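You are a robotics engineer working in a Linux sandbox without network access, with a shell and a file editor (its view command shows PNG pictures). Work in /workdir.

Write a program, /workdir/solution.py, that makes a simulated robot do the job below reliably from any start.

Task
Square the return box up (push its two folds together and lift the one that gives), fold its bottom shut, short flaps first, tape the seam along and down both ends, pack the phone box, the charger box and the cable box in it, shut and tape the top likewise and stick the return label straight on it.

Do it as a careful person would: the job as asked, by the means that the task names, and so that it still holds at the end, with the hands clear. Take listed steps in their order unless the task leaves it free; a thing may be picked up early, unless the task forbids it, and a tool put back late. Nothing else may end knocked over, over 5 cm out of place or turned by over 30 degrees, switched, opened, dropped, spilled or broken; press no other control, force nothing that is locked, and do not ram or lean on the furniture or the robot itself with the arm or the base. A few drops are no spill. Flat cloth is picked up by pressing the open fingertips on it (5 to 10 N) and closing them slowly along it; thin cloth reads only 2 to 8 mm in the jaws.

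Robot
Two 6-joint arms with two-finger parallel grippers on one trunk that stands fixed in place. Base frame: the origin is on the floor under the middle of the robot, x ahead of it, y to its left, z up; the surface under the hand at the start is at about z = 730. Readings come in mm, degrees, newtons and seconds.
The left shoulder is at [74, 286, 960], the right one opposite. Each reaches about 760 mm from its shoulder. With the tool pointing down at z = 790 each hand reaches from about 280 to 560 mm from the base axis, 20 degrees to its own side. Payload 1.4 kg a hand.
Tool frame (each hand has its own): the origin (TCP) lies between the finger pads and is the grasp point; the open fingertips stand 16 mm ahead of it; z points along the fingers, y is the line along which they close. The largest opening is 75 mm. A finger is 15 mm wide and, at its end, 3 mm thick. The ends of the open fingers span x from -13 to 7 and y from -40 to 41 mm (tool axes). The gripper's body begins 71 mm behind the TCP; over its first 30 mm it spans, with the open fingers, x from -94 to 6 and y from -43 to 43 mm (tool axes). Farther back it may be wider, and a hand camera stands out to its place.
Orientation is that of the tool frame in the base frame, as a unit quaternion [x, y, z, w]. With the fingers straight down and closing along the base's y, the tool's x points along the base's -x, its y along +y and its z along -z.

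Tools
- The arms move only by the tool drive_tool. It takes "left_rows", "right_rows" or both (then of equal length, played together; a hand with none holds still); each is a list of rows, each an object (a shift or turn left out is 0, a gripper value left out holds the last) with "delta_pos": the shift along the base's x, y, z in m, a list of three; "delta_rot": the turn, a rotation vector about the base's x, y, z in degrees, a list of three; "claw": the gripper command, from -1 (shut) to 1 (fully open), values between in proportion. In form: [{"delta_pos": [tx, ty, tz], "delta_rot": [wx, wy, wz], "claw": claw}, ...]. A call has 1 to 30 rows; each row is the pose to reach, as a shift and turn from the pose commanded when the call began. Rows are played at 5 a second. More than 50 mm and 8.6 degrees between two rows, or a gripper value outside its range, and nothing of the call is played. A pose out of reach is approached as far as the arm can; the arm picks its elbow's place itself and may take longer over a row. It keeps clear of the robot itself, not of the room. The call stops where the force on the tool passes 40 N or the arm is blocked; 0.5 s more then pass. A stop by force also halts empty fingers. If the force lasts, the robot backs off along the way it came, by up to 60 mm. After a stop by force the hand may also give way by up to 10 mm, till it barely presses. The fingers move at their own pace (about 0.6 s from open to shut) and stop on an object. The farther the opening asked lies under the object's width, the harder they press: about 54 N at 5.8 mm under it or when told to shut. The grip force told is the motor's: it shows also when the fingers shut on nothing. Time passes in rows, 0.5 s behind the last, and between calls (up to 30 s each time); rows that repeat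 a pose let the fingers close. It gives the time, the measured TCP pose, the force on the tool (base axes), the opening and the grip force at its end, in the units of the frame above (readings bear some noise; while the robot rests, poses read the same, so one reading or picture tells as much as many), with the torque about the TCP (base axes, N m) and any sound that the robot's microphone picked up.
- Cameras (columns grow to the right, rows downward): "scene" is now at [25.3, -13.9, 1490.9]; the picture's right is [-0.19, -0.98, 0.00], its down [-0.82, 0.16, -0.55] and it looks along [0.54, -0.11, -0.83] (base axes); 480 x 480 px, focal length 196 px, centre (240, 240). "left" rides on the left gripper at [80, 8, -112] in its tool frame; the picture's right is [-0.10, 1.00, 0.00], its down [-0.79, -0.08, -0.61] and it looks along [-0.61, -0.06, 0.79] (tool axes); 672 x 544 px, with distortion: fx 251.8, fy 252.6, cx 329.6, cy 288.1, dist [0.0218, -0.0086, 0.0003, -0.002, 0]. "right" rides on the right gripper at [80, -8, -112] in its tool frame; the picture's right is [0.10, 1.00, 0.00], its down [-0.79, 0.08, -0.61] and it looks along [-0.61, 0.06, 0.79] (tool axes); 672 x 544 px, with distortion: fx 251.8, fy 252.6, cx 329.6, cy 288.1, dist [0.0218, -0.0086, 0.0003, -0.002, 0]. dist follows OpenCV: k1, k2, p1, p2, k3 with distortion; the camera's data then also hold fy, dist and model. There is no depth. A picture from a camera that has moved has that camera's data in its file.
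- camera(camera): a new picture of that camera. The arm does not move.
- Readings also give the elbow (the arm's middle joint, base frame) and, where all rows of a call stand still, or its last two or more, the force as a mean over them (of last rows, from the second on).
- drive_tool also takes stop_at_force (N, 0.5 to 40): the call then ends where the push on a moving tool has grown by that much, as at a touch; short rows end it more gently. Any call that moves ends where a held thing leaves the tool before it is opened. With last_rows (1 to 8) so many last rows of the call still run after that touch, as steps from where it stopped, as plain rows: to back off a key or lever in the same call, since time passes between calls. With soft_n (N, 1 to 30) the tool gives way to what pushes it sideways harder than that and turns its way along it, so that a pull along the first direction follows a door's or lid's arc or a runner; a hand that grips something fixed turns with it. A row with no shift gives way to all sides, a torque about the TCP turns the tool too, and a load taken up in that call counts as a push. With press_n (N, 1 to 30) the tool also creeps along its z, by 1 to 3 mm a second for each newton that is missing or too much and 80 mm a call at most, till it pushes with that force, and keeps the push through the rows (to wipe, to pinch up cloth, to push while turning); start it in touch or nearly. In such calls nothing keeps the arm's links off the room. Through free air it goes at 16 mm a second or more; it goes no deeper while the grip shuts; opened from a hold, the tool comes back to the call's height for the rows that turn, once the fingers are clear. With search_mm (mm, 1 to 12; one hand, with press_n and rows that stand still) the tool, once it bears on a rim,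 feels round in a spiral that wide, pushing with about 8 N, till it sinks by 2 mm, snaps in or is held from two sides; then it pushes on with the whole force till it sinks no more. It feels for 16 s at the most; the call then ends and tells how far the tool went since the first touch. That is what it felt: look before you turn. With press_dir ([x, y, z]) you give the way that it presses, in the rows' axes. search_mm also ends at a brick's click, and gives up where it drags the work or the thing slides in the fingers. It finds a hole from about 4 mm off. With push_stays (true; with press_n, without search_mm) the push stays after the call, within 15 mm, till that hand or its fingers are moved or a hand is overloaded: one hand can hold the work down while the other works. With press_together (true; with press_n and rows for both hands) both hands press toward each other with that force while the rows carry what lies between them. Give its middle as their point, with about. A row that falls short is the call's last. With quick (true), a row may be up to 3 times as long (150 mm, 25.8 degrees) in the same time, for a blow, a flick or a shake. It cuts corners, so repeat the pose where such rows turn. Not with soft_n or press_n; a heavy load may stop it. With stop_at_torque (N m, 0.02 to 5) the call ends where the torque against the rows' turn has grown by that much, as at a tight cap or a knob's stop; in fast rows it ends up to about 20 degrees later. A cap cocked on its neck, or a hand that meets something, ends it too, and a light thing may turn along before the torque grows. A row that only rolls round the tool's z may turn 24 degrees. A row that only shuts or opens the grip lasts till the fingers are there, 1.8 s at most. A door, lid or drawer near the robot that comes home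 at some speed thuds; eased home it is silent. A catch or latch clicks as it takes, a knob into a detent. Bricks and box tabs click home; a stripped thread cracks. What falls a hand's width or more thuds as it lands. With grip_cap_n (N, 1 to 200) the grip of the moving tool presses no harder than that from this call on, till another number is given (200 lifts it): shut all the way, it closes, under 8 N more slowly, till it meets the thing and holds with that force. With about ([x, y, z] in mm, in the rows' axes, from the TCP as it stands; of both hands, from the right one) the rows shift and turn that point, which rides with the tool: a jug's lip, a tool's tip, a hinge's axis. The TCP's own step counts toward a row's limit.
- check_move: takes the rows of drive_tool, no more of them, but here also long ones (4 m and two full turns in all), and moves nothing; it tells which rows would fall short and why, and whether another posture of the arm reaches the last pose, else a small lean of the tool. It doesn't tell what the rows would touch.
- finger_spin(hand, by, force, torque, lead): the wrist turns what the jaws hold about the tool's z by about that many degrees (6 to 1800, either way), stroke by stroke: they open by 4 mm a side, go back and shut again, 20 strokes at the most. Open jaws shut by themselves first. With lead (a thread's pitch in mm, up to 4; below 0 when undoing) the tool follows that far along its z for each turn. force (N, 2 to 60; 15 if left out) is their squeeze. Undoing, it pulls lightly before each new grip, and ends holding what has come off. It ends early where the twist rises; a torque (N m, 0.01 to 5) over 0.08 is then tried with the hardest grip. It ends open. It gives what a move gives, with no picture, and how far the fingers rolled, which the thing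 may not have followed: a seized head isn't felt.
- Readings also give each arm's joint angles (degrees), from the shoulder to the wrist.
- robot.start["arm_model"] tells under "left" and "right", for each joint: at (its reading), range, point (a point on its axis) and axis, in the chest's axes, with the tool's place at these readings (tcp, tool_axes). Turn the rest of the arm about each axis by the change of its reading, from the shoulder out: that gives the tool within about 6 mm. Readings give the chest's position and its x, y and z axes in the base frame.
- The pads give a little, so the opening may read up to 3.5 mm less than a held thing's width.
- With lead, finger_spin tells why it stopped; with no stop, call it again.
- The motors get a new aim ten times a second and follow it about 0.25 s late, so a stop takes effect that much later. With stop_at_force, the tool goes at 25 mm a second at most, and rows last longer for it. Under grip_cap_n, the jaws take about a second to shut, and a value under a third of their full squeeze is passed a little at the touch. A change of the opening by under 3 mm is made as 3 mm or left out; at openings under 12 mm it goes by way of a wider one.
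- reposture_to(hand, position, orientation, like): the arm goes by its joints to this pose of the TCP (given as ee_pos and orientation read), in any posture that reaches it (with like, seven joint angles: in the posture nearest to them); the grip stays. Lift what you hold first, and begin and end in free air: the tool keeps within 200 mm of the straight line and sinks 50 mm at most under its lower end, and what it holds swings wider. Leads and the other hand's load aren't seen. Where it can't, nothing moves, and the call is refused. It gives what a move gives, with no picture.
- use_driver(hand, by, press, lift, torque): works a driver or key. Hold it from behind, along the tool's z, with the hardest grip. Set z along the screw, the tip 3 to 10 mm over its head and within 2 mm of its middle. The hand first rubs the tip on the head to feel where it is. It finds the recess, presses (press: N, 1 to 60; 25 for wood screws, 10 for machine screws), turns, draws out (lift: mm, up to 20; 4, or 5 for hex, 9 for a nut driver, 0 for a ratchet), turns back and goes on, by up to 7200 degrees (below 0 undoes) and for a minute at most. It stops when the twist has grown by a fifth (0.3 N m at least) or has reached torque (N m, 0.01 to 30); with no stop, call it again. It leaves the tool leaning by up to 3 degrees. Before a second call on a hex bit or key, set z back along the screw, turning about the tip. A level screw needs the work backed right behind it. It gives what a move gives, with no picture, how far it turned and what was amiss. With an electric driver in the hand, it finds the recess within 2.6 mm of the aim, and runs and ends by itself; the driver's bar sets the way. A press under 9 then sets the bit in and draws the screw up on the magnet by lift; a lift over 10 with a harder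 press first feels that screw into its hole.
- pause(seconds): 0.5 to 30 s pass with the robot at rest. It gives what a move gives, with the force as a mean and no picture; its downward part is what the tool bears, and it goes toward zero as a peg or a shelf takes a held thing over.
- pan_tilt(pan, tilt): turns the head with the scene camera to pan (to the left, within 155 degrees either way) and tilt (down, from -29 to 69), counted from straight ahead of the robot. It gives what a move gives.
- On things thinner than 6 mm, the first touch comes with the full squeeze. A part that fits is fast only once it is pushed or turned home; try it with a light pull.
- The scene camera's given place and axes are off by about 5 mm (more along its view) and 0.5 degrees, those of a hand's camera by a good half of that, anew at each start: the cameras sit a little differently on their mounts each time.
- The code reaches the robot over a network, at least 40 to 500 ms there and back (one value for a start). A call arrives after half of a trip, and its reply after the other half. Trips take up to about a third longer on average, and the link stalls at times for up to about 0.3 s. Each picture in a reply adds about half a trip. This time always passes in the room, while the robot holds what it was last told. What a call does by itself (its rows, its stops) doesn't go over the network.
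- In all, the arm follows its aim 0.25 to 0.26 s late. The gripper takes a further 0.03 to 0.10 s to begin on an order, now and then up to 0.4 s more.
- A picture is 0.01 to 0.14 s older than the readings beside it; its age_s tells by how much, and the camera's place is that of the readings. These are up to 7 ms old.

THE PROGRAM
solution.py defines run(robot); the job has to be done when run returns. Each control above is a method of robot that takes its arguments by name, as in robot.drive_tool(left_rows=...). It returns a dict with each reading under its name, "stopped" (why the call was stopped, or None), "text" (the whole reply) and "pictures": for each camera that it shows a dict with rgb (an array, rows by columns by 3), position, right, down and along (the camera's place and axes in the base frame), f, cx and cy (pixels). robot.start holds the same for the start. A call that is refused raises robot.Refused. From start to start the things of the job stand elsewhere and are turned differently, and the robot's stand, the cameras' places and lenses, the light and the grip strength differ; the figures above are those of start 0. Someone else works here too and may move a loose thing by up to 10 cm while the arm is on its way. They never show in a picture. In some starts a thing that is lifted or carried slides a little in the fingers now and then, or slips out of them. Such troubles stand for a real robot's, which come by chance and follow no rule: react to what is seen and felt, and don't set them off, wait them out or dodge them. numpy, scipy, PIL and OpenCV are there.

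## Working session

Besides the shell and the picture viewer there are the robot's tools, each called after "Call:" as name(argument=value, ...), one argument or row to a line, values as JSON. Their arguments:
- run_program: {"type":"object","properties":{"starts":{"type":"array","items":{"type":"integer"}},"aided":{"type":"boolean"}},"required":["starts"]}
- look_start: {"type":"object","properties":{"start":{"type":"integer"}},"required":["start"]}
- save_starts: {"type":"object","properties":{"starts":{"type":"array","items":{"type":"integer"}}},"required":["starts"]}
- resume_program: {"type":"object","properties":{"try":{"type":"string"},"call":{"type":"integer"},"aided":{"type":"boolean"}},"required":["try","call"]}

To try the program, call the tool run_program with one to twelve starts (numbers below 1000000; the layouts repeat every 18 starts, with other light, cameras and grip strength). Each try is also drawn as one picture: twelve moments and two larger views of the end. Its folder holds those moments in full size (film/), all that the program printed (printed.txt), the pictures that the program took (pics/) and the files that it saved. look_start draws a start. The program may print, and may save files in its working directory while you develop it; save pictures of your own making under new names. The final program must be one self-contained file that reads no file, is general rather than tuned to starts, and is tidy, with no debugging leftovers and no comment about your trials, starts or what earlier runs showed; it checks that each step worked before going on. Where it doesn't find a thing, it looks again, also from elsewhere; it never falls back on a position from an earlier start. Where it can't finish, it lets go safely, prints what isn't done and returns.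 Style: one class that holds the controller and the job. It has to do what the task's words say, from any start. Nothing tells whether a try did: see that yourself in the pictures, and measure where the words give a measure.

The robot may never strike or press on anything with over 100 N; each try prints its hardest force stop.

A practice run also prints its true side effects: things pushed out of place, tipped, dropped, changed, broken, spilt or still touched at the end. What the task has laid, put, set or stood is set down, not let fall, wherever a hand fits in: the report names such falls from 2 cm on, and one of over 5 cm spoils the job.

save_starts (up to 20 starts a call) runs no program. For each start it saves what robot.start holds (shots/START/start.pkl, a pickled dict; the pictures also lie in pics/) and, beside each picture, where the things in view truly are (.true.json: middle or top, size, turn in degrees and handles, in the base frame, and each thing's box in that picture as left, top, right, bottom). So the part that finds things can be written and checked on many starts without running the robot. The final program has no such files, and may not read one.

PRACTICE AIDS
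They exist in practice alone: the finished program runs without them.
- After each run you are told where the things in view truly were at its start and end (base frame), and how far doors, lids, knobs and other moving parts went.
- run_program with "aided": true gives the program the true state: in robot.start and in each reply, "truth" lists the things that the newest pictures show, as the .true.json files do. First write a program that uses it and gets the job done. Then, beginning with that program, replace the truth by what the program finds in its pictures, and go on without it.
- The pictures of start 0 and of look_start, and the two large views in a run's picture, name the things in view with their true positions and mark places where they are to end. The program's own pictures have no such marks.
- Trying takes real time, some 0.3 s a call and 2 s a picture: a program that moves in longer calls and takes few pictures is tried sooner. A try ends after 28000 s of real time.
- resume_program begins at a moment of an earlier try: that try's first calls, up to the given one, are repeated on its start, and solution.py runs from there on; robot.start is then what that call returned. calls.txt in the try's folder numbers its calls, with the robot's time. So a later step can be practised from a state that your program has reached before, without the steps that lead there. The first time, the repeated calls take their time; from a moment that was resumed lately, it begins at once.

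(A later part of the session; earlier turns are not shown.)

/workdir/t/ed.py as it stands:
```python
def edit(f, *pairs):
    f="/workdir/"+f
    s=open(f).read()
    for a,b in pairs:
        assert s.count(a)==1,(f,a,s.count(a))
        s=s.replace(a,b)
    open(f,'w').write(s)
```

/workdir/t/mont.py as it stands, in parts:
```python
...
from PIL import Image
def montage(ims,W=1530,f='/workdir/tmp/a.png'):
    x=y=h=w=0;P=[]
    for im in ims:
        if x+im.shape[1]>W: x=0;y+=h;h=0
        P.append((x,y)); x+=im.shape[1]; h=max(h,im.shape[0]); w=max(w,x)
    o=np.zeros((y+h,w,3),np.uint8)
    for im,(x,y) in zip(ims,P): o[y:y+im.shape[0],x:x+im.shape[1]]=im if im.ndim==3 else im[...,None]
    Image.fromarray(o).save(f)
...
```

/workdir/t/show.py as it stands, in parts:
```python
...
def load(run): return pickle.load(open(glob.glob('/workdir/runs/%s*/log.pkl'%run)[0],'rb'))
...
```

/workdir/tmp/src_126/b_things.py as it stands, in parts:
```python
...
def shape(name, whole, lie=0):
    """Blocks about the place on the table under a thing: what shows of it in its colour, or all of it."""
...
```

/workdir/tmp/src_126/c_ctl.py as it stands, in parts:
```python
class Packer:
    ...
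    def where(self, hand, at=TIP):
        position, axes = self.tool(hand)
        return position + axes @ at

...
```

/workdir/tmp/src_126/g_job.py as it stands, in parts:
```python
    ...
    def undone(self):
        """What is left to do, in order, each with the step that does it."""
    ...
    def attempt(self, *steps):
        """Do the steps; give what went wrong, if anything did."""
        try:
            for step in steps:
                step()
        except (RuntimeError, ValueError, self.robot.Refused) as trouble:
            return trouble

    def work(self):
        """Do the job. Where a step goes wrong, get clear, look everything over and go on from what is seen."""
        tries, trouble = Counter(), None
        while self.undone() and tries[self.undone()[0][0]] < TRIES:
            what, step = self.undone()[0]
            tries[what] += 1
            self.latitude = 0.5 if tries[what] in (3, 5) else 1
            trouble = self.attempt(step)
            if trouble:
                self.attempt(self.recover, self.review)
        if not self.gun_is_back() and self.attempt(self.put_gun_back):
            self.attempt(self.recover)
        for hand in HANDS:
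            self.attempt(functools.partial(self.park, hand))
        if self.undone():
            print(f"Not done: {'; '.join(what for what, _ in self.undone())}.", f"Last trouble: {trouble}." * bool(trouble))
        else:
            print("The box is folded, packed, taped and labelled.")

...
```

```bash
cd /workdir && cat > t/q9.py <<'EOF'
import glob,json,sys,cv2,numpy as np,os,re
run=sys.argv[1]
truth=eval(sys.argv[2])
rows=[]
for d in sorted(glob.glob(f'runs/{run}_start*')):
    s=int(d.split('start')[1]); c=np.array([*truth[s],800.0])
    ims=[]
    for cam in ('scene','left','right'):
        f=sorted(glob.glob(f'{d}/pics/*_{cam}.png'),key=lambda x:int(os.path.basename(x).split('_')[0]))
        # last picture with the box well in view
        for p in f[::-1]:
            j=json.load(open(p[:-3]+'json'))
            r=c-np.array(j['position']); z=r@j['along']
            if z<50: continue
            u=j['cx']+j['f']*(r@j['right'])/z; v=j['cy']+j['f']*(r@j['down'])/z
            h=j['f']*125/z
            im=cv2.imread(p)
            if 0<u<im.shape[1] and 0<v<im.shape[0] and h<260: break
        M=np.array([[110/h,0,110-u*110/h],[0,110/h,110-v*110/h]])
        o=cv2.warpAffine(im,M,(220,220),flags=cv2.INTER_CUBIC); o=np.clip(o*1.35,0,255).astype(np.uint8)
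        cv2.putText(o,f'{s} {os.path.basename(p)[:-4]}',(3,14),0,.45,(0,255,255),1); ims.append(o)
    rows.append(np.hstack(ims))
cv2.imwrite('tmp/a.png',np.vstack([np.hstack(rows[i:i+2]) for i in range(0,len(rows),2)]))
EOF
python3 t/q9.py 126 '{1032:(485,-97),1033:(485,-101),1034:(488,-120),1035:(485,-101),1036:(486,-199),1037:(487,-103),1038:(550,-242),1039:(486,-102),1040:(471,-181),1041:(488,-161),1042:(485,-100),1043:(483,-178)}'; cat runs/126_start1036/pics/759_right.json; tail -5 runs/126_start1036/calls.txt
```

```text
{"position": [371.9, -702.8, 873.0], "right": [0.0263, 0.9938, -0.1083], "down": [0.286, 0.0963, 0.9534], "along": [0.9579, -0.056, -0.2817], "f": 251.8, "cx": 329.6, "cy": 288.1, "fy": 252.6, "dist": [0.0218, -0.0086, 0.0003, -0.002, 0], "model": "radial", "age_s": 0.041}717 1282.0 s drive_tool
718 1283.2 s pause
719 1283.2 s camera
720 1287.7 s drive_tool
721 1291.1 s drive_tool
```

View /workdir/tmp/a.png

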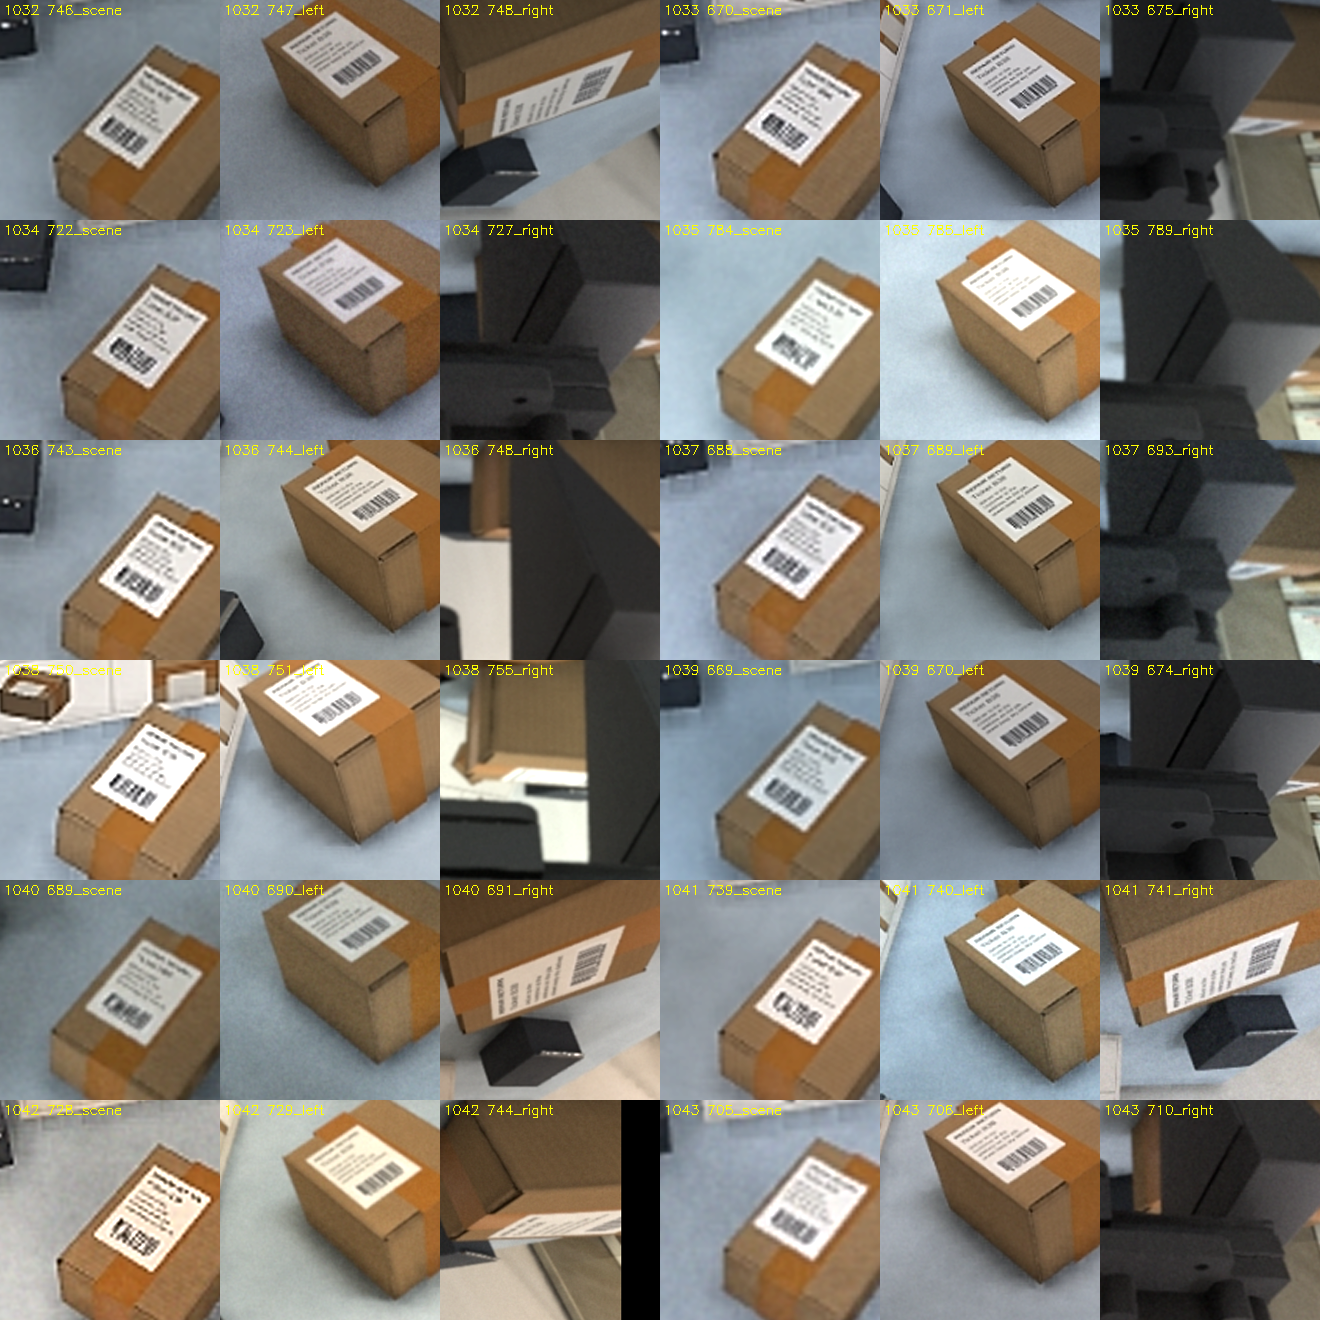

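```bash
cd /workdir && sed -n 205,365p src/f_box.py
```

```text
        else:
            self.go(rows=15, left=self.aim["left"])
        leaning = [long_spot(side, angle)._replace(opening=0) for angle in np.linspace(76, 42, 6)[1:]]
        self.go(left=[self.rim(spot) for spot in leaning])
        self.go(step=10, turn=3, left=self.rim(leaning[-1], goal))
        self.things["box"][:3] = goal
        self.set_flaps(left=86, right=86, **{name: 42})
        self.unpinch("left", 0, 55)

    def crease(self):
        """Fold the upper flaps in, the short ones first, so far that they stay leaning in."""
        if self.flap("near") < LEANING:
            self.bring_box(FOLDING)
            if self.flap("right") < 30:
                self.crease_right()
                self.see_box()
            if self.flap("right") < 30:
                raise RuntimeError("the right flap springs back")
            self.fold_shorts()
            self.fold_long(-1, FOLDING)
            self.see_box()
        if self.flap("far") < LEANING < self.flap("near"):
            self.bring_box(FOLDING, (40, 12))
            self.fold_long(1, TAPING)
            self.see_box()
        if min(self.things["box"][4:]) < LEANING:
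            raise RuntimeError("a flap springs back")

    # ------------------------------------------------------------ the tape
    def roller(self, along, rise, tilt, onward=0, down=0):
        """The gun's roller so far along the seam from right to left and so high over the top, pushing on and down."""
        origin, axes = self.in_hand("right")
        gun = frame(-Y, sin(tilt) * X - cos(tilt) * Z)
        return self.rim(Spot(self.trim - along * X + (6 + rise) * Z, gun @ axes.T, origin + axes @ ROLLER, None, -onward * X - down * Z))

    def roll(self, *pose, feel=TCP, step=10, **options):
        """Lead the roller on and steer it over the seam. Along feel it bears on the box, which tells where that face is."""
        self.go(step=step, right=self.roller(*pose), **options)
        miss = self.miss("right") @ turned(self.things["box"][2] * Z)
        self.note("roll", pose, self.trim.round())
        self.trim += np.clip(miss * feel - 0.6 * (miss + self.trim) * Y, -10, 10)

    def hold_longs(self):
        """Press both long flaps shut under the left hand's two fingertips."""
        def hold(rise, opening=OPEN, force=0, along=-60):
            return self.rim(Spot(along * X + (8 + rise) * Z, frame(sin(42) * X - cos(42) * Z, -X), np.array([3, 0, 16.0]), opening, -force * Z))

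        self.approach(left=hold(85, along=-80))
        self.go(step=15, left=[hold(60), hold(35)])
        self.go(left=[hold(35 - 33 * t, OPEN - 32 * t, 8 * t) for t in np.linspace(0, 1, 10)[1:]] + [hold(2, 39, 9), hold(2, 36, 10), hold(2, 32, 10.3)])
        self.note("hold")
        self.expect("left", 20, "the long flaps")
        self.set_flaps(left=92, right=92, near=88, far=88)

    def tape(self):
        """Lay one strip of tape up the right end, along the seam and down the left end, and cut it."""
        tail, grasp = 46 if self.bottom_shut else 57, gun_grasp(-48, 0, 12, 0)
        self.move_gun(GUN_STAND, (25, 8) if self.latitude == 1 and self.can_take("right", "gun", grasp, margin=1) else (12, 4))
        self.take("gun", lambda: ("right", grasp))
        self.shift("right", 190 * Z, step=20)
        self.trim[:] = 0
        self.travel("right", self.roller(-160, 44, -20))
        self.go(right=self.roller(-160, -26, -20))
        self.hold_longs()
        self.note("ready")
        self.look("gun", ["right"])
        if np.linalg.norm(self.things["gun"][:3]) > 10 or np.linalg.norm(self.things["gun"][3:]) > 6:
            raise RuntimeError("the tape gun has slid in the fingers")
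        self.confirm_box()
        self.roll(-135, 2 - tail, -20, step=25)
        self.roll(-120, -tail, -20, rows=3)
        self.roll(-107, -tail, -20, 4.5, rows=8)
        for pose in ((-107, -30, -20, 4.5, -1), (-107, -14, -20, 4, -1), (-108, 0, -20, 2.5, -1), (-100, 15, -20, 1.2), (-86, 16, -18, 0.8), (-82, 13, -16, 0.8, 3.5)):
            self.roll(*pose, rows=4)
        self.roll(-72, 13, -15, 1, 5.5, rows=4, feel=Z)
        for pose in ((-40, 13, -10, 1, 6), (0, 13, -5, 1, 7)):
            self.roll(*pose, rows=3)
        aside = Spot(np.array([-40, 52, 6.0]), frame(sin(65) * heading(-40) - cos(65) * Z, -heading(-40)) @ turned(-45 * Z), opening=0)
        self.go(rows=6, left=self.aim["left"]._replace(push=TCP))
        self.shift("left", 30 * Z - 30 * heading(self.things["box"][2]))
        self.go(left=self.rim(moved(aside, 35 * Z - 20 * X)))
        self.go(step=10, left=self.rim(above(aside, 4)))
        self.go(rows=2, left=[self.rim(aside._replace(push=-force * Z)) for force in (5, 9)])
        self.roll(45, 13, 15, 0, 6)
        self.roll(82, 13, 35, 0, 5, feel=Z)
        self.go(left=self.rim(aside._replace(push=-11 * Z - 2 * X)))
        for pose in ((100, 13, 37, 0, 3), (112, 4, 38, 0, 1.5), (113, -12, 42, -1, 1.5), (111, -20, 46, -4, 1.5)):
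            self.roll(*pose, rows=3)
        self.roll(111, -30, 50, -6, 1.5, step=6)
        self.roll(111, -tail, 50, -6.5, 1.5, step=6)
        self.heard.clear()
        for tilt in (44, 38, 32):
            self.roll(110, -tail, tilt, -6.5, 1.2, turn=3)
            if "snap" in self.heard:
                break
        self.roll(130, 2 - tail, 32, rows=4)
        self.roll(122, 50, 15)
        self.go(rows=4, left=self.rim(aside))
        self.shift("left", 50 * Z - 20 * heading(self.things["box"][2]))
        self.go(right=self.roller(-100, 84, 0))
        self.travel("right", above(self.holding("right", GUN_STAND), 170))
        self.lower("right", GUN_STAND)
        self.shift("right", 110 * Z)

    def taped(self):
        """Whether the cameras show tape all along the seam and well down both ends."""
        self.watch("left")
        self.assume("right", END_VIEW)
        self.look("box")
        views = [self.picture(camera) for camera in CAMERAS]
        faces = [(Z, [(along, 0, 6) for along in range(-90, 91, 15)])] + [(side * X, [(99 * side, 0, 6 - down) for down in (10, 18, 26, 34)]) for side in (-1, 1)]
        for normal, points in faces:
            middle, turn = pose_of(self.rim(Spot(TCP, np.eye(3), TCP)))
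            points = middle + (np.array(points)[:, None] + np.outer((-52, 52, -9, 9), Y)) @ turn.T
            facing = [view for view in views if unit(self.eye(view)[0] - points.mean((0, 1))) @ turn @ normal > 0.35]
            orange = np.ma.masked_invalid([sample(view.tones, project(view, self.eye(view), points)) @ [1, -1, 0] for view in facing]).reshape(-1, len(points), 4)
            more = (orange[..., 2:] - orange[..., :2].mean(-1, keepdims=True)).mean(0).filled(0)
            self.note("tape", len(facing), more.min(1).round(2))
            if more.min() < 0.13:
                return False
        return True

    def seal(self):
        """Shut the creased flaps and tape them."""
        if min(self.things["box"][6:]) < 80 or not self.taped():
            self.bring_box(TAPING + 6 * X, (18, 6))
            self.tape()
        if not self.taped():
            raise RuntimeError("the tape does not cover the seam and both ends")
        self.sealed, self.things["box"][3:] = True, 90

    # ------------------------------------------------------------ turning and packing
    def lay_down(self):
        """Hang the box between two fingertips near its open end, so that it swings over, and set it on its far wall."""
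        def tips(share, height, away=0, squeeze=0):
            ahead, bear = cos(38) * Y - sin(38) * Z, 0.13 * squeeze * Z * (height > 102)
            aslant = frame(cos(24) * ahead - sin(24) * X, np.cross(ahead, X)) @ turned(12 * Z)
            level = turned(-14 * (1 - share) * Z) @ frame(sin(74) * X - cos(74) * Z, -X)
            left = Spot(-(99 + away) * X + height * Z, level, np.array([-11, 0, 16.0]), 0, bear + squeeze * X)
            right = Spot((99 + away) * X + height * Z, aslant, np.array([6, 3, 16.0]), 0, bear - squeeze * X)
            return [on(start + share * (LYING - start), spot) for spot in (left, right)]

        def play(pairs, **options):
            self.go(left=[pair[0] for pair in pairs], right=[pair[1] for pair in pairs], **options)

        self.bring_box(TAPING + 14 * X, (22, 180))
        start = self.things["box"][:3] - 55 * heading(self.things["box"][2] + 90)
        self.approach(**dict(zip(HANDS, tips(0, 125, 42))))
        play([tips(0, 102 + rise, away) for rise, away in ((5, 28), (0, 15), (0, 8), (0, 2))], rows=2)
        play([tips(0, 102, 0, 5)] * 2, rows=5)
        self.note("hung")
        play([tips(share, np.interp(share, np.linspace(0, 1, 5), (102, 142, 169, 182, 179)), 0, 5) for share in np.linspace(0, 1, 17)[1:]], rows=2)
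        play([tips(1, 128, 0, 5)], step=4)
        self.note("down")
        play([tips(1, 128)], rows=4)
        self.stance, self.bottom_shut, self.sealed = "lying", True, False
        self.things["box"] = np.r_[LYING + 14 * heading(LYING[2] + 90), 90, 0, 0, 0, 0]
        play([tips(1, 128 + rise, away) for rise, away in ((0, 15), (30, 30), (70, 45))])
        self.see_box()

    def pack(self, name):
```

```bash
cd /workdir && grep -n "END_VIEW\|^TAPING" solution.py | head -4; cat > t/q10.py <<'EOF'
import glob,json,sys,cv2,numpy as np,os
run=sys.argv[1]
for d in sorted(glob.glob(f'runs/{run}_start*'))[:2]:
    for p in sorted(glob.glob(f'{d}/pics/*_right.png'),key=lambda x:int(os.path.basename(x).split('_')[0])):
        j=json.load(open(p[:-3]+'json'))
        if j['along'][1]>0.6: print(p,j['position'],j['along'])
EOF
python3 t/q10.py 126 | head -60
```

```text
34:END_VIEW = np.array([-27, 14, 95, 43, 37, -98.0])
1596:        self.assume("right", END_VIEW)
runs/126_start1032/pics/042_right.png [516.4, -286.0, 1077.3] [0.2706, 0.9274, -0.2584]
runs/126_start1032/pics/046_right.png [386.6, -206.3, 1079.2] [0.6561, 0.6069, -0.4486]
runs/126_start1032/pics/447_right.png [460.1, -535.4, 1029.3] [0.3253, 0.9427, -0.0739]
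runs/126_start1032/pics/450_right.png [460.1, -535.4, 1029.3] [0.3252, 0.9427, -0.0739]
runs/126_start1032/pics/697_right.png [460.1, -535.7, 1029.5] [0.3282, 0.9419, -0.0718]
runs/126_start1032/pics/700_right.png [460.1, -535.7, 1029.5] [0.3281, 0.9419, -0.0718]
runs/126_start1033/pics/043_right.png [515.4, -287.7, 1077.8] [0.2716, 0.928, -0.2551]
runs/126_start1033/pics/047_right.png [386.5, -207.2, 1077.1] [0.6615, 0.605, -0.4432]
runs/126_start1033/pics/172_right.png [296.1, -676.2, 912.2] [0.4859, 0.629, -0.6068]
runs/126_start1033/pics/371_right.png [447.9, -534.8, 1025.6] [0.3435, 0.9364, -0.0714]
runs/126_start1033/pics/374_right.png [447.9, -534.7, 1025.6] [0.3434, 0.9365, -0.0714]
runs/126_start1033/pics/621_right.png [449.2, -534.9, 1024.8] [0.3377, 0.9385, -0.0721]
runs/126_start1033/pics/624_right.png [449.2, -534.9, 1024.8] [0.3376, 0.9385, -0.072]
runs/126_start1033/pics/675_right.png [296.3, -676.8, 916.4] [0.4926, 0.6281, -0.6025]
```

```bash
cd /workdir && cat > t/q10.py <<'EOF'
import glob,json,sys,cv2,numpy as np,os
run=sys.argv[1]
ims=[]
for d in sorted(glob.glob(f'runs/{run}_start*')):
    got=[]
    for p in sorted(glob.glob(f'{d}/pics/*_right.png'),key=lambda x:int(os.path.basename(x).split('_')[0])):
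        j=json.load(open(p[:-3]+'json'))
        if j['along'][1]>0.85 and j['position'][1]<-480 and abs(j['along'][2])<0.2: got.append((p,j))
    print(d,[os.path.basename(p)[:3] for p,j in got])
    for p,j in got[1::2][:1]+got[-1:]:
        r=np.array([470,-170,790.0])-np.array(j['position']); z=r@j['along']
        u=j['cx']+j['f']*(r@j['right'])/z; v=j['cy']+j['f']*(r@j['down'])/z; h=95
        M=np.array([[110/h,0,110-u*110/h],[0,110/h,110-v*110/h]])
        o=cv2.warpAffine(cv2.imread(p),M,(220,220),flags=cv2.INTER_CUBIC); o=np.clip(o*1.35,0,255).astype(np.uint8)
        cv2.putText(o,f'{d[-4:]} {os.path.basename(p)[:3]}',(3,14),0,.45,(0,255,255),1); ims.append(o)
cv2.imwrite('tmp/a.png',np.vstack([np.hstack(ims[i:i+6]) for i in range(0,len(ims),6)]))
EOF
python3 t/q10.py 126
```

```text
runs/126_start1032 ['447', '450', '697', '700']
runs/126_start1033 ['371', '374', '621', '624']
runs/126_start1034 ['371', '374', '658', '661']
runs/126_start1035 ['446', '449', '735', '738']
runs/126_start1036 ['429', '432', '679', '682']
runs/126_start1037 ['364', '367', '639', '642']
runs/126_start1038 ['435', '438', '683', '686']
runs/126_start1039 ['368', '371', '620', '623']
runs/126_start1040 ['372', '375', '624', '627']
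runs/126_start1041 ['425', '428', '675', '678']
runs/126_start1042 ['428', '431', '679', '682']
runs/126_start1043 ['391', '394', '641', '644']
```

View /workdir/tmp/a.png

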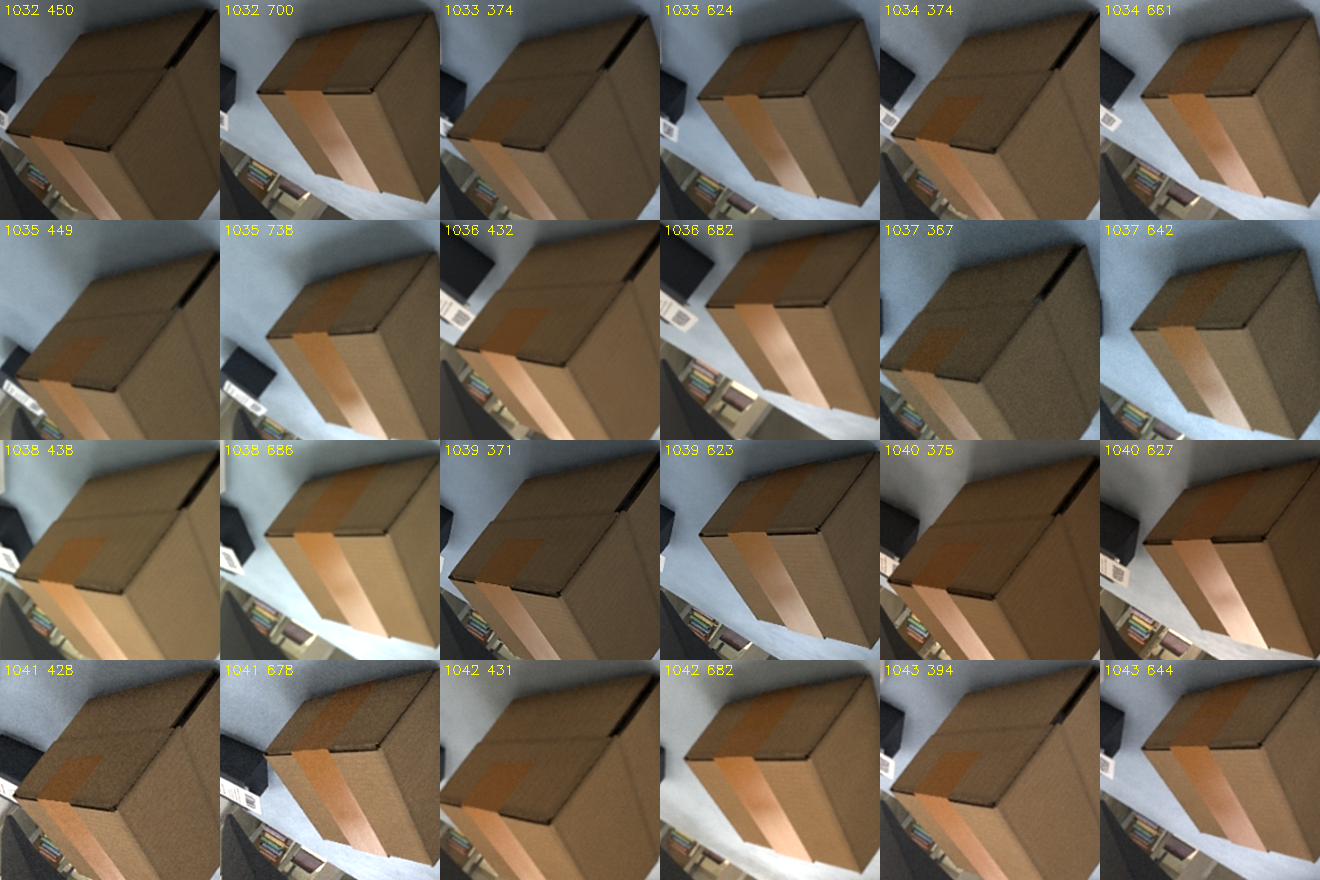

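```bash
cd /workdir && grep -n "stopped" solution.py; sed -n '/def call/,/def picture/p' solution.py | head -60; cat t/devtail.py; cat t/s1.py
```

```text
593:            trouble = self.now["stopped"] or next((key for key in self.now if "out of reach" in key), None)


import pickle, copy, time, traceback, glob, warnings
warnings.filterwarnings("ignore", "Mean of empty")
import sys, types, os
T0 = os.popen('date +%T').read().strip()
sys.modules["devspot"] = types.ModuleType("devspot"); sys.modules["devspot"].Spot = Spot; Spot.__module__ = "devspot"
np.set_printoptions(suppress=True, linewidth=220, precision=1)
PEEK, STOP = (), None
NAMES = dict(phone='phone box', charger='charger box', cable='cable box', label='return label', gun='red tape gun', sticker='return label', leaflet='box leaflet')


class Counting:
    def __init__(s, robot):
        s.r, s.n, s.T, s.start, s.Refused = robot, 0, {}, robot.start, robot.Refused
    def __getattr__(s, name):
        def call(**k):
            r = getattr(s.r, name)(**k)
            s.n += 1
            s.last = r
            odd = [(k, v) for k, v in r.items() if "out of reach" in k or k == "stopped" and v]
            if odd: say("  ! %d %s %s" % (s.n, name, str(odd)[:200]), True, s.n)
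            for t in r.get("truth") or []:
                s.T[t["name"].replace("return box ", "")] = dict(t, n=s.n)
            return r
        return call


FULL = []


def say(line, always=False, n=0):
    FULL.append("%d %s" % (n, line))
    if LOUD or always: print(line)


def ints(v):
    return " ".join("%d" % round(x) if np.isfinite(x) else "?" for x in np.ravel(v))


class Dev(Packer):
    gauge, troubles_ = None, 0
    def __init__(self, robot):
        super().__init__(Counting(robot))
        self.marks_, self.log_ = {}, []
    def state_(self):
        return {k: v for k, v in self.__dict__.items() if k not in ("robot", "marks_", "log_", "troubles_")}
    def mark(self, name):
        self.now = {k: v for k, v in self.now.items() if k not in ("pictures", "truth")}
        FULL.append("%d @ %s t%.0f %s" % (self.robot.n, name, self.now["time"], os.popen("date +%T").read().strip()))
        self.marks_[name] = copy.deepcopy((self.state_(), self.robot.n, self.robot.T))
        print("@", name, self.robot.n, end="\n" if LOUD else " ")
    def resume(self, run, name):
        state, self.robot.n, self.robot.T = pickle.load(open(glob.glob("/workdir/runs/%s/marks.pkl" % run)[0], "rb"))[name]
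        self.__dict__.update(state); self.at_rest = False
    def note(self, *what):
        line = " ".join(map(str, ["  ", *what, *["%s[%s] w%.1f" % (h[0], ints(self.miss(h) @ turned(self.things["box"][2] * Z)), self.width(h)) for h in HANDS]]))
        say(line, what[0] == "review", self.robot.n)
        if what[0] in PEEK:
            for c in CAMERAS: self.picture(c)
            print("peek#%d" % (len(self.log_) - 3), "truth", ints(self.truth("box", self.robot.n - 4)), "mine", ints(self.things["box"]))
    def picture(self, camera):
        view = super().picture(camera)
        self.now = {k: v for k, v in self.now.items() if k not in ("pictures", "truth")}
        self.log_.append(dict(camera=camera, pic=self.robot.last["pictures"][camera], n=self.robot.n, state=copy.deepcopy(self.state_())))
        return view
    def to_mine(self, p):
        p = np.array(p, float)
        return p if self.gauge is None else turned(self.gauge[2] * Z) @ p + [*self.gauge[:2], 0]
    def truth(self, name, since=0):
        T = {k: t for k, t in self.robot.T.items() if t["n"] > since}
        g = 0 if self.gauge is None else self.gauge[2]
        if name != "box":
            t = T.get(NAMES[name])
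            return np.r_[self.to_mine(t["centre"])[:2], t["yaw"] + g] if t else np.full(3, np.nan)
        H = {k: (self.to_mine(t["pivot"]), t["now"]) for k, t in T.items() if "flap" in k and "pivot" in t}
        end = "top" if self.bottom_shut else "bottom"
        P = lambda s: np.mean([H[k][0] for k in ("%s top flap" % s, "%s bottom flap" % s) if k in H] or [np.full(3, np.nan)], 0)
        F = lambda s: H.get("%s %s flap" % (s, end), (0, np.nan))[1]
        if self.stance == "standing":
            E = lambda s: H.get("%s %s flap" % (s, end), (P(s),))[0]
            sides = sorted(("left", "right"), key=lambda s: -E(s)[1]) + sorted(("front", "back"), key=lambda s: E(s) @ heading(self.things["box"][2] + 90))
            u, w = E(sides[1]) - E(sides[0]), E(sides[3]) - E(sides[2])
            return np.r_[np.nanmean([E(sides[0]) + u / 2, E(sides[2]) + w / 2], 0)[:2], bearing(u), wrap(bearing(w) - bearing(u)), [F(s) for s in sides]]
        if self.things["box"][3] < 10 and "return box" in T:
            t = T["return box"]
            return np.r_[self.to_mine(t["centre"] + 70 * heading(t["yaw"]))[:2], t["yaw"] + g]
        u, w = P("right") - P("left"), P("back") - P("front")
        return np.r_[(P("left") + u / 2)[:2], bearing(u), np.degrees(np.arctan2(w[2], w @ unit(u))), [F(s) for s in ("left", "right", "front", "back")]]
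    def calibrate(self, views):
        tally = super().calibrate(views)
        names = [n for n in ("phone", "charger", "cable", "label", "gun") if n in self.things and np.isfinite(self.truth(n)[0])]
        if names:
            A, B = np.array([self.truth(n)[:2] for n in names]), np.array([self.things[n][:2] for n in names])
            ok = np.linalg.norm(A - B, axis=1) < 30
            a, b = (A[ok] - A[ok].mean(0)) @ [1, 1j], (B[ok] - B[ok].mean(0)) @ [1, 1j]
            turn = np.degrees(np.angle((b * a.conj()).sum()))
            self.gauge = np.r_[B[ok].mean(0) - turned(turn * Z)[:2, :2] @ A[ok].mean(0), turn]
            print("gauge", self.gauge, "share %.2f" % np.divide(*sum(tally.values()).sum(0)))
        return tally
    def look(self, name, *a, **k):
        n, first, err, before = self.robot.n, len(self.log_), None, self.things[name].copy()
        try:
            return super().look(name, *a, **k)
        except RuntimeError as e:
            err = e
            raise
        finally:
            t, s = self.truth(name, n), self.things[name]
            for l in self.log_[first:]:
                l.update(name=name, truth=t, found=s.copy(), first=first, T=copy.deepcopy({k: v for k, v in self.robot.T.items() if v["n"] > n}))
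            if name in self.carried():
                t = self.robot.T.get(NAMES[name]); c = self.parts(name, True)
                h = next(h for h in HANDS if self.held[h] and self.held[h].name == name)
                o, a = self.in_hand(h); pos, ax = self.tool(h)
                mid = pos + ax @ (o + a @ (Z * (29 if name == "gun" else ITEMS[name][2] / 2)))
                say(" ".join(map(str, ["inhand#%d" % first, name, "FAIL" if err else "", s, "true-mine uwz", ints((self.to_mine(t["centre"]) - mid) @ turned(self.things["box"][2] * Z)) if t else "?", "| %.2f %d" % self.share])), err, n)
                t = s = before = np.zeros(3)
            d = s[:len(t)] - t
            d[2] = wrap(d[2], 360 if name == "gun" else 90 if name == "sticker" else 180)
            if name in self.carried(): pass
            else:
                say(" ".join(["look#%d" % first, name, "FAIL" if err else "", ints(s), "| err", ints(d), "| exp", ints((before - s)[:3]), "| %.2f %d" % self.share]), err or np.nanmax(np.r_[0, np.abs(d[:3])]) > 7 or np.abs(before - s)[:2].max() > 25, n)
    def attempt(self, *steps):
        name = getattr(steps[0], "__name__", None) or steps[0].args[0]
        if name not in ("recover", "left", "right"):
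            key = name + str(sum(k.rstrip("0123456789") == name for k in self.marks_))
            self.mark(key)
            if key == STOP: raise KeyboardInterrupt
        trouble = super().attempt(*steps)
        if trouble:
            print("TROUBLE", self.robot.n, repr(trouble), [f.name + ":%d" % f.lineno for f in traceback.extract_tb(trouble.__traceback__)][1:][-4:])
            self.troubles_ += 1
            if self.troubles_ > RETRY: raise KeyboardInterrupt
        return trouble


def run(robot):
    p = Dev(robot)
    if RESUME: p.resume(*RESUME)
    try:
        script(p)
    except (Exception, KeyboardInterrupt) as e:
        print("ERR", p.robot.n, repr(e), [(f.name, f.lineno) for f in traceback.extract_tb(e.__traceback__)][1:][-5:])
    finally:
        pickle.dump(p.marks_, open("marks.pkl", "wb"))
        open("full.txt", "w").write("\n".join(FULL))
        for l in p.log_: l["pic"] = dict(l["pic"], rgb=cv2.imencode(".png", np.asarray(l["pic"]["rgb"], np.uint8))[1])
        pickle.dump(p.log_, open("log.pkl", "wb"))
        print("end", p.robot.n, "t%.0f" % p.now["time"], "cpu %.0f" % time.process_time(), "pics", len(p.log_), T0, os.popen("date +%T").read().strip())


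RESUME, LOUD, RETRY, PEEK, STOP = None, False, 8, (), None
def script(p):
    p.work()
```

```bash
cd /workdir && cat > t/q11.py <<'EOF'
import glob,sys,os
for d in sorted(glob.glob(f'runs/{sys.argv[1]}_start*')):
    L=[l.split() for l in open(d+'/calls.txt')]
    t=[float(l[1]) for l in L]
    gaps=[(L[i][0],round(t[i]-t[i-1]),L[i][3][:3]) for i in range(1,len(L)) if t[i]-t[i-1]>14]
    print(d[-4:],len(L),' '.join(f'{a}:{b}{c}' for a,b,c in gaps))
EOF
python3 t/q11.py 126
```

```text
1032 721 
1033 646 
1034 695 
1035 758 
1036 721 
1037 665 
1038 728 
1039 645 
1040 665 
1041 713 
1042 705 
1043 680 
```

```bash
cd /workdir && sed -n 570,640p solution.py
```

```text
                last[hand] = spot, give, opening
        self.play(commands)
        for hand in paths:
            self.aim[hand], self.give[hand], self.opening[hand] = last[hand]

    def play(self, commands, **options):
        """Send commanded poses and openings as rows, splitting steps that are too long for one."""
        rows = {hand: [] for hand in commands}
        for poses in zip(*commands.values()):
            before = [row[-1] if row else self.command[hand] for hand, row in rows.items()]
            steps = [(b[0] - a[0], turn_of(b[1] @ a[1].T)) for a, b in zip(before, poses)]
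            count = 1 + int(max(max(np.linalg.norm(shift) / 48, np.linalg.norm(spin) / 8.3) for shift, spin in steps))
            for row, a, b, (shift, spin) in zip(rows.values(), before, poses, steps):
                row += [(a[0] + t * shift, turned(t * spin) @ a[1], b[2]) for t in np.arange(1, count + 1) / count]
        for first in range(0, max(map(len, rows.values())), 30):
            call = {}
            for hand, row in rows.items():
                position, axes = self.command[hand]
                call[hand + "_rows"] = [{"delta_pos": ((p - position) / 1000).tolist(), "delta_rot": turn_of(a @ axes.T).tolist(),
                                         "claw": float(np.clip(2 * opening / OPEN - 1, -1, 1))} for p, a, opening in row[first:first + 30]]
                self.command[hand] = row[first:first + 30][-1][:2]
            self.now, self.at_rest = self.robot.drive_tool(**call, **options), False
            self.heard += str(self.now.get("heard", "")).replace(",", " ").split()
            trouble = self.now["stopped"] or next((key for key in self.now if "out of reach" in key), None)
            if trouble:
                for hand in HANDS:
                    if "left the tool" in trouble and hand + " hand" in trouble:
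                        self.lose(hand)
                self.elbow_room += 8 * ("other arm" in self.now["text"])
                self.rebase()
                raise RuntimeError(trouble)

    def lose(self, hand):
        """Take what the hand held to lie under it."""
        held = self.held[hand]
        if held:
            position, axes = self.tool(hand)
            self.things[held.name] = np.array([*(position + axes @ held.origin)[:2], bearing(axes @ held.axes[:, 0])])
            self.held[hand] = None

    def grip(self, hand, opening, force=200):
        """Work the fingers with the arm still, and give the width they come to."""
        self.opening[hand] = opening
        self.play({hand: [(*self.command[hand], opening)] * (3 if opening else 6)}, grip_cap_n=force)
        return self.width(hand)

    def shift(self, hand, by, **options):
        """Move straight on from the aim and stop pushing."""
        self.go(**{hand: moved(self.aim[hand], by, push=TCP, opening=None)}, **options)

    # ------------------------------------------------------------ finding a way
    def balls(self, hand, opening=None):
        balls = hand_balls(self.opening[hand] if opening is None else opening)
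        return np.vstack([balls, self.held[hand].balls]) if self.held[hand] else balls

    def carried(self):
        return [held.name for held in self.held.values() if held]

    def obstacles(self, but=()):
        return [part for name in self.things if name not in (*but, *self.carried()) for part in self.parts(name, whole=True)]

    def clearance(self, hand, q, balls, blocks):
        """Room between the arm at joint angles q (n, 6) and the blocks, the fixtures and the other arm."""
        mine = arm_balls(self.base(hand), q, balls)
        theirs = arm_balls(self.base(OTHER[hand]), self.joints(OTHER[hand]), self.balls(OTHER[hand]))
        return np.minimum(gap(mine, blocks + self.fixtures), apart(mine, theirs) - self.elbow_room)

    def route(self, hand, start, goal, balls, blocks):
        """Joint angles along the shortest way found that keeps clear of everything."""
        base, ends = self.base(hand), np.array([start, goal])
        ends_room, ends_balls = self.clearance(hand, ends, balls, blocks), arm_balls(base, ends, balls[::16])[..., :3]
```

```bash
cd /workdir && cat > t/e1.py <<'EOF'
from ed import edit
edit('src/g_job.py',
 ("        tries, trouble = Counter(), None\n","        tries = Counter()\n"),
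 ("""            if trouble:
                self.attempt(self.recover, self.review)
""","""            if trouble:
                print(f"Could not {what} at try {tries[what]}: {trouble}.")
                self.attempt(self.recover, self.review)
"""),
 ("""print(f"Not done: {'; '.join(what for what, _ in self.undone())}.", f"Last trouble: {trouble}." * bool(trouble))""",
  """print(f"Not done: {'; '.join(what for what, _ in self.undone())}.")"""))
EOF
PYTHONPATH=t python3 t/e1.py; diff tmp/src_126/g_job.py src/g_job.py; ./mk s1
```

```text
42c42
<         tries, trouble = Counter(), None
---
>         tries = Counter()
48a49
>                 print(f"Could not {what} at try {tries[what]}: {trouble}.")
55c56
<             print(f"Not done: {'; '.join(what for what, _ in self.undone())}.", f"Last trouble: {trouble}." * bool(trouble))
---
>             print(f"Not done: {'; '.join(what for what, _ in self.undone())}.")
2069 solution.py
```

Call:
run_program(
  starts=[1044,1045,1046,1047,1048,1049,1050,1051,1052,1053,1054,1055],
)

```text
start 1044: the program ran to its end; ended at 1425 s after 649 calls; force stops 0; side effects: none; picture: runs/127_start1044/film.png
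truly, at the start (base frame, mm): return box middle [536.0, -292.0, 732.0], turned -90.0 degrees; phone box middle [428.0, 156.0, 745.0], turned 108.0 degrees; return box inside top [496.0, -292.0, 803.0], turned -90.0 degrees; charger box middle [393.0, -133.0, 747.0], turned 3.0 degrees; cable box middle [475.0, 35.0, 743.0], turned -9.0 degrees; return label middle [695.0, -27.0, 805.0], turned -95.0 degrees; return box front bottom flap middle [455.0, -292.0, 732.0], turned to 0.0 degrees (shut 90.0, open 0.0); return box left bottom flap middle [459.0, -267.0, 738.0], turned to 0.0 degrees (shut 90.0, open 0.0); return box back bottom flap middle [454.0, -432.0, 741.0], turned to 0.0 degrees (shut 90.0, open 0.0); return box left wall middle [536.0, -267.0, 738.0], turned to 2.0 degrees (shut 90.0, open 0.0); return box back wall middle [535.0, -432.0, 741.0], turned to 178.0 degrees (shut 90.0, open 0.0); return box left top flap middle [613.0, -267.0, 738.0], turned to 0.0 degrees (shut 90.0, open 0.0); return box front top flap middle [617.0, -292.0, 732.0], turned to 0.0 degrees (shut 90.0, open 0.0); return box back top flap middle [617.0, -432.0, 741.0], turned to 0.0 degrees (shut 90.0, open 0.0)
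truly, at the end (base frame, mm): return box middle [487.0, -99.0, 777.0], turned -48.0 degrees; return label middle [456.0, -134.0, 825.0], turned -139.0 degrees; red tape gun middle [517.0, -647.0, 759.0], turned 6.0 degrees
truly, parts that move: return box front bottom flap turns from 90 (shut) to 0 (open) degrees: 0 at the start, -0.6 to 90.3 on the way, 90 at the end; return box left bottom flap turns from 90 (shut) to 0 (open) degrees: 0 at the start, 0 to 116.5 on the way, 89.7 at the end; return box back bottom flap turns from 90 (shut) to 0 (open) degrees: 0 at the start, -28.3 to 90.3 on the way, 90 at the end; return box left wall turns from 90 (shut) to 0 (open) degrees: 2 at the start, 2 to 135 on the way, 89.8 at the end; return box back wall turns from 90 (shut) to 0 (open) degrees: 178 at the start, 45 to 178 on the way, 90.2 at the end; return box left top flap turns from 90 (shut) to 0 (open) degrees: 0 at the start, -0.3 to 103.4 on the way, 89.7 at the end; return box front top flap turns from 90 (shut) to 0 (open) degrees: 0 at the start, -19.9 to 89.9 on the way, 89.9 at the end; return box back top flap turns from 90 (shut) to 0 (open) degrees: 0 at the start, -10.5 to 90.2 on the way, 89.9 at the end
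@ survey0 0 @ square_up0 53 @ stand_up0 183 @ crease0 201 @ seal0 270 @ lay_down0 335 @ stand_up1 352 @ phone0 370 @ charger0 391 @ cable0 413 @ crease1 434 @ seal1 520 @ peel_label0 585 @ lay_label0 603 @ press_label0 617 @ put_gun_back0 633 The box is folded, packed, taped and labelled.
end 649 t1425 cpu 48 pics 138 19:15:25 19:56:46

start 1045: the program ran to its end; ended at 1454 s after 630 calls; force stops 0; side effects: none; picture: runs/127_start1045/film.png
truly, at the start (base frame, mm): return box middle [358.0, -168.0, 732.0], turned -122.0 degrees; phone box middle [478.0, 89.0, 745.0], turned -159.0 degrees; return box inside top [325.0, -147.0, 803.0], turned -122.0 degrees; charger box middle [328.0, 98.0, 747.0], turned -152.0 degrees; cable box middle [525.0, 236.0, 743.0], turned -3.0 degrees; return label middle [622.0, 25.0, 805.0], turned -89.0 degrees; return box left bottom flap middle [306.0, -106.0, 738.0], turned to 0.0 degrees (shut 90.0, open 0.0); return box front bottom flap middle [289.0, -125.0, 732.0], turned to 0.0 degrees (shut 90.0, open 0.0); return box left wall middle [371.0, -147.0, 738.0], turned to 2.0 degrees (shut 90.0, open 0.0); return box back bottom flap middle [215.0, -243.0, 741.0], turned to 0.0 degrees (shut 90.0, open 0.0); return box back wall middle [283.0, -286.0, 741.0], turned to 178.0 degrees (shut 90.0, open 0.0); return box left top flap middle [437.0, -188.0, 738.0], turned to 0.0 degrees (shut 90.0, open 0.0); return box front top flap middle [427.0, -211.0, 732.0], turned to 0.0 degrees (shut 90.0, open 0.0); return box back top flap middle [352.0, -330.0, 741.0], turned to 0.0 degrees (shut 90.0, open 0.0); label feeder middle [648.0, 26.0, 767.0], turned -89.0 degrees
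truly, at the end (base frame, mm): return box middle [484.0, -160.0, 777.0], turned -49.0 degrees; return label middle [452.0, -195.0, 825.0], turned -140.0 degrees; red tape gun middle [455.0, -546.0, 759.0], turned -10.0 degrees; return box back top flap middle [402.0, -231.0, 823.0], turned to 90.1 degrees (shut 90.0, open 0.0); return box back wall middle [375.0, -254.0, 777.0], turned to 90.2 degrees (shut 90.0, open 0.0); return box front top flap middle [457.0, -184.0, 823.0], turned to 90.2 degrees (shut 90.0, open 0.0)
truly, parts that move: return box left bottom flap turns from 90 (shut) to 0 (open) degrees: 0 at the start, 0 to 117.4 on the way, 89.7 at the end; return box front bottom flap turns from 90 (shut) to 0 (open) degrees: 0 at the start, -0.5 to 90.3 on the way, 90 at the end; return box left wall turns from 90 (shut) to 0 (open) degrees: 2 at the start, 2 to 135 on the way, 89.8 at the end; return box back bottom flap turns from 90 (shut) to 0 (open) degrees: 0 at the start, -27.8 to 90.3 on the way, 90 at the end; return box back wall turns from 90 (shut) to 0 (open) degrees: 178 at the start, 45 to 178 on the way, 90.2 at the end; return box left top flap turns from 90 (shut) to 0 (open) degrees: 0 at the start, -1.5 to 103.3 on the way, 89.8 at the end; return box front top flap turns from 90 (shut) to 0 (open) degrees: 0 at the start, -21.2 to 90.3 on the way, 90.2 at the end; return box back top flap turns from 90 (shut) to 0 (open) degrees: 0 at the start, -10.6 to 90.3 on the way, 90.1 at the end
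@ survey0 0 @ square_up0 53 @ stand_up0 151 @ crease0 169 @ seal0 238 @ lay_down0 303 @ stand_up1 320 @ phone0 338 @ charger0 359 @ cable0 380 @ crease1 401 @ seal1 487 @ peel_label0 551 @ lay_label0 584 @ press_label0 598 @ put_gun_back0 614 The box is folded, packed, taped and labelled.
end 630 t1454 cpu 50 pics 136 19:14:40 19:59:23

start 1046: the program ran to its end; ended at 1290 s after 618 calls; force stops 0; side effects: none; picture: runs/127_start1046/film.png
truly, at the start (base frame, mm): return box middle [369.0, -12.0, 732.0], turned -125.0 degrees; phone box middle [421.0, 278.0, 745.0], turned -112.0 degrees; return box inside top [337.0, 10.0, 803.0], turned -125.0 degrees; charger box middle [587.0, -27.0, 747.0], turned -16.0 degrees; cable box middle [544.0, 250.0, 743.0], turned -77.0 degrees; return label middle [682.0, 89.0, 805.0], turned -92.0 degrees; return box back wall middle [289.0, -127.0, 741.0], turned to 178.0 degrees (shut 90.0, open 0.0); return box back bottom flap middle [222.0, -80.0, 741.0], turned to 0.0 degrees (shut 90.0, open 0.0); return box back top flap middle [355.0, -174.0, 741.0], turned to 0.0 degrees (shut 90.0, open 0.0); return box left wall middle [384.0, 8.0, 738.0], turned to 2.0 degrees (shut 90.0, open 0.0); return box front bottom flap middle [303.0, 34.0, 732.0], turned to 0.0 degrees (shut 90.0, open 0.0); return box front top flap middle [436.0, -59.0, 732.0], turned to 0.0 degrees (shut 90.0, open 0.0); return box left bottom flap middle [320.0, 53.0, 738.0], turned to 0.0 degrees (shut 90.0, open 0.0); return box left top flap middle [447.0, -36.0, 738.0], turned to 0.0 degrees (shut 90.0, open 0.0)
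truly, at the end (base frame, mm): return box middle [485.0, -101.0, 777.0], turned -49.0 degrees; return label middle [451.0, -141.0, 825.0], turned -140.0 degrees; red tape gun middle [541.0, -511.0, 759.0], turned 33.0 degrees; return box back top flap middle [404.0, -173.0, 823.0], turned to 90.0 degrees (shut 90.0, open 0.0)
truly, parts that move: return box back wall turns from 90 (shut) to 0 (open) degrees: 178 at the start, 45 to 178 on the way, 90.2 at the end; return box back bottom flap turns from 90 (shut) to 0 (open) degrees: 0 at the start, -28.1 to 90.3 on the way, 90 at the end; return box back top flap turns from 90 (shut) to 0 (open) degrees: 0 at the start, -11.1 to 90.3 on the way, 90 at the end; return box left wall turns from 90 (shut) to 0 (open) degrees: 2 at the start, 2 to 135 on the way, 89.8 at the end; return box front bottom flap turns from 90 (shut) to 0 (open) degrees: 0 at the start, -0.9 to 90.3 on the way, 90 at the end; return box front top flap turns from 90 (shut) to 0 (open) degrees: 0 at the start, -21.6 to 90.3 on the way, 90.2 at the end; return box left bottom flap turns from 90 (shut) to 0 (open) degrees: 0 at the start, 0 to 116.8 on the way, 89.7 at the end; return box left top flap turns from 90 (shut) to 0 (open) degrees: 0 at the start, 0 to 103.4 on the way, 89.9 at the end
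@ survey0 0 @ square_up0 53 @ stand_up0 152 @ crease0 170 @ seal0 239 @ lay_down0 304 @ stand_up1 321 @ phone0 339 @ charger0 360 @ cable0 382 @ crease1 403 @ seal1 489 @ peel_label0 554 @ lay_label0 572 @ press_label0 586 @ put_gun_back0 602 The box is folded, packed, taped and labelled.
end 618 t1289 cpu 49 pics 134 19:14:41 19:54:11

start 1047: the program ran to its end; ended at 1361 s after 725 calls; force stops 0; side effects: none; picture: runs/127_start1047/film.png
truly, at the start (base frame, mm): phone box middle [564.0, 112.0, 745.0], turned -26.0 degrees; return box inside top [482.0, -200.0, 803.0], turned -119.0 degrees; charger box middle [406.0, -47.0, 747.0], turned -159.0 degrees; cable box middle [563.0, -55.0, 743.0], turned -8.0 degrees; return label middle [701.0, -34.0, 805.0], turned -94.0 degrees; return box back bottom flap middle [379.0, -303.0, 741.0], turned to 0.0 degrees (shut 90.0, open 0.0); return box right bottom flap middle [370.0, -327.0, 734.0], turned to -0.0 degrees (shut 90.0, open 0.0); return box front bottom flap middle [445.0, -180.0, 732.0], turned to 0.0 degrees (shut 90.0, open 0.0); return box left bottom flap middle [461.0, -160.0, 738.0], turned to 0.0 degrees (shut 90.0, open 0.0); return box back wall middle [450.0, -342.0, 741.0], turned to 178.0 degrees (shut 90.0, open 0.0); return box left wall middle [529.0, -197.0, 738.0], turned to 2.0 degrees (shut 90.0, open 0.0); return box back top flap middle [522.0, -381.0, 741.0], turned to 0.0 degrees (shut 90.0, open 0.0); return box front top flap middle [588.0, -258.0, 732.0], turned to 0.0 degrees (shut 90.0, open 0.0); return box left top flap middle [597.0, -234.0, 738.0], turned to 0.0 degrees (shut 90.0, open 0.0)
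truly, at the end (base frame, mm): return box middle [484.0, -98.0, 777.0], turned -48.0 degrees; return label middle [448.0, -131.0, 825.0], turned -139.0 degrees; red tape gun middle [505.0, -587.0, 759.0], turned -13.0 degrees; return box back top flap middle [403.0, -170.0, 823.0], turned to 89.8 degrees (shut 90.0, open 0.0)
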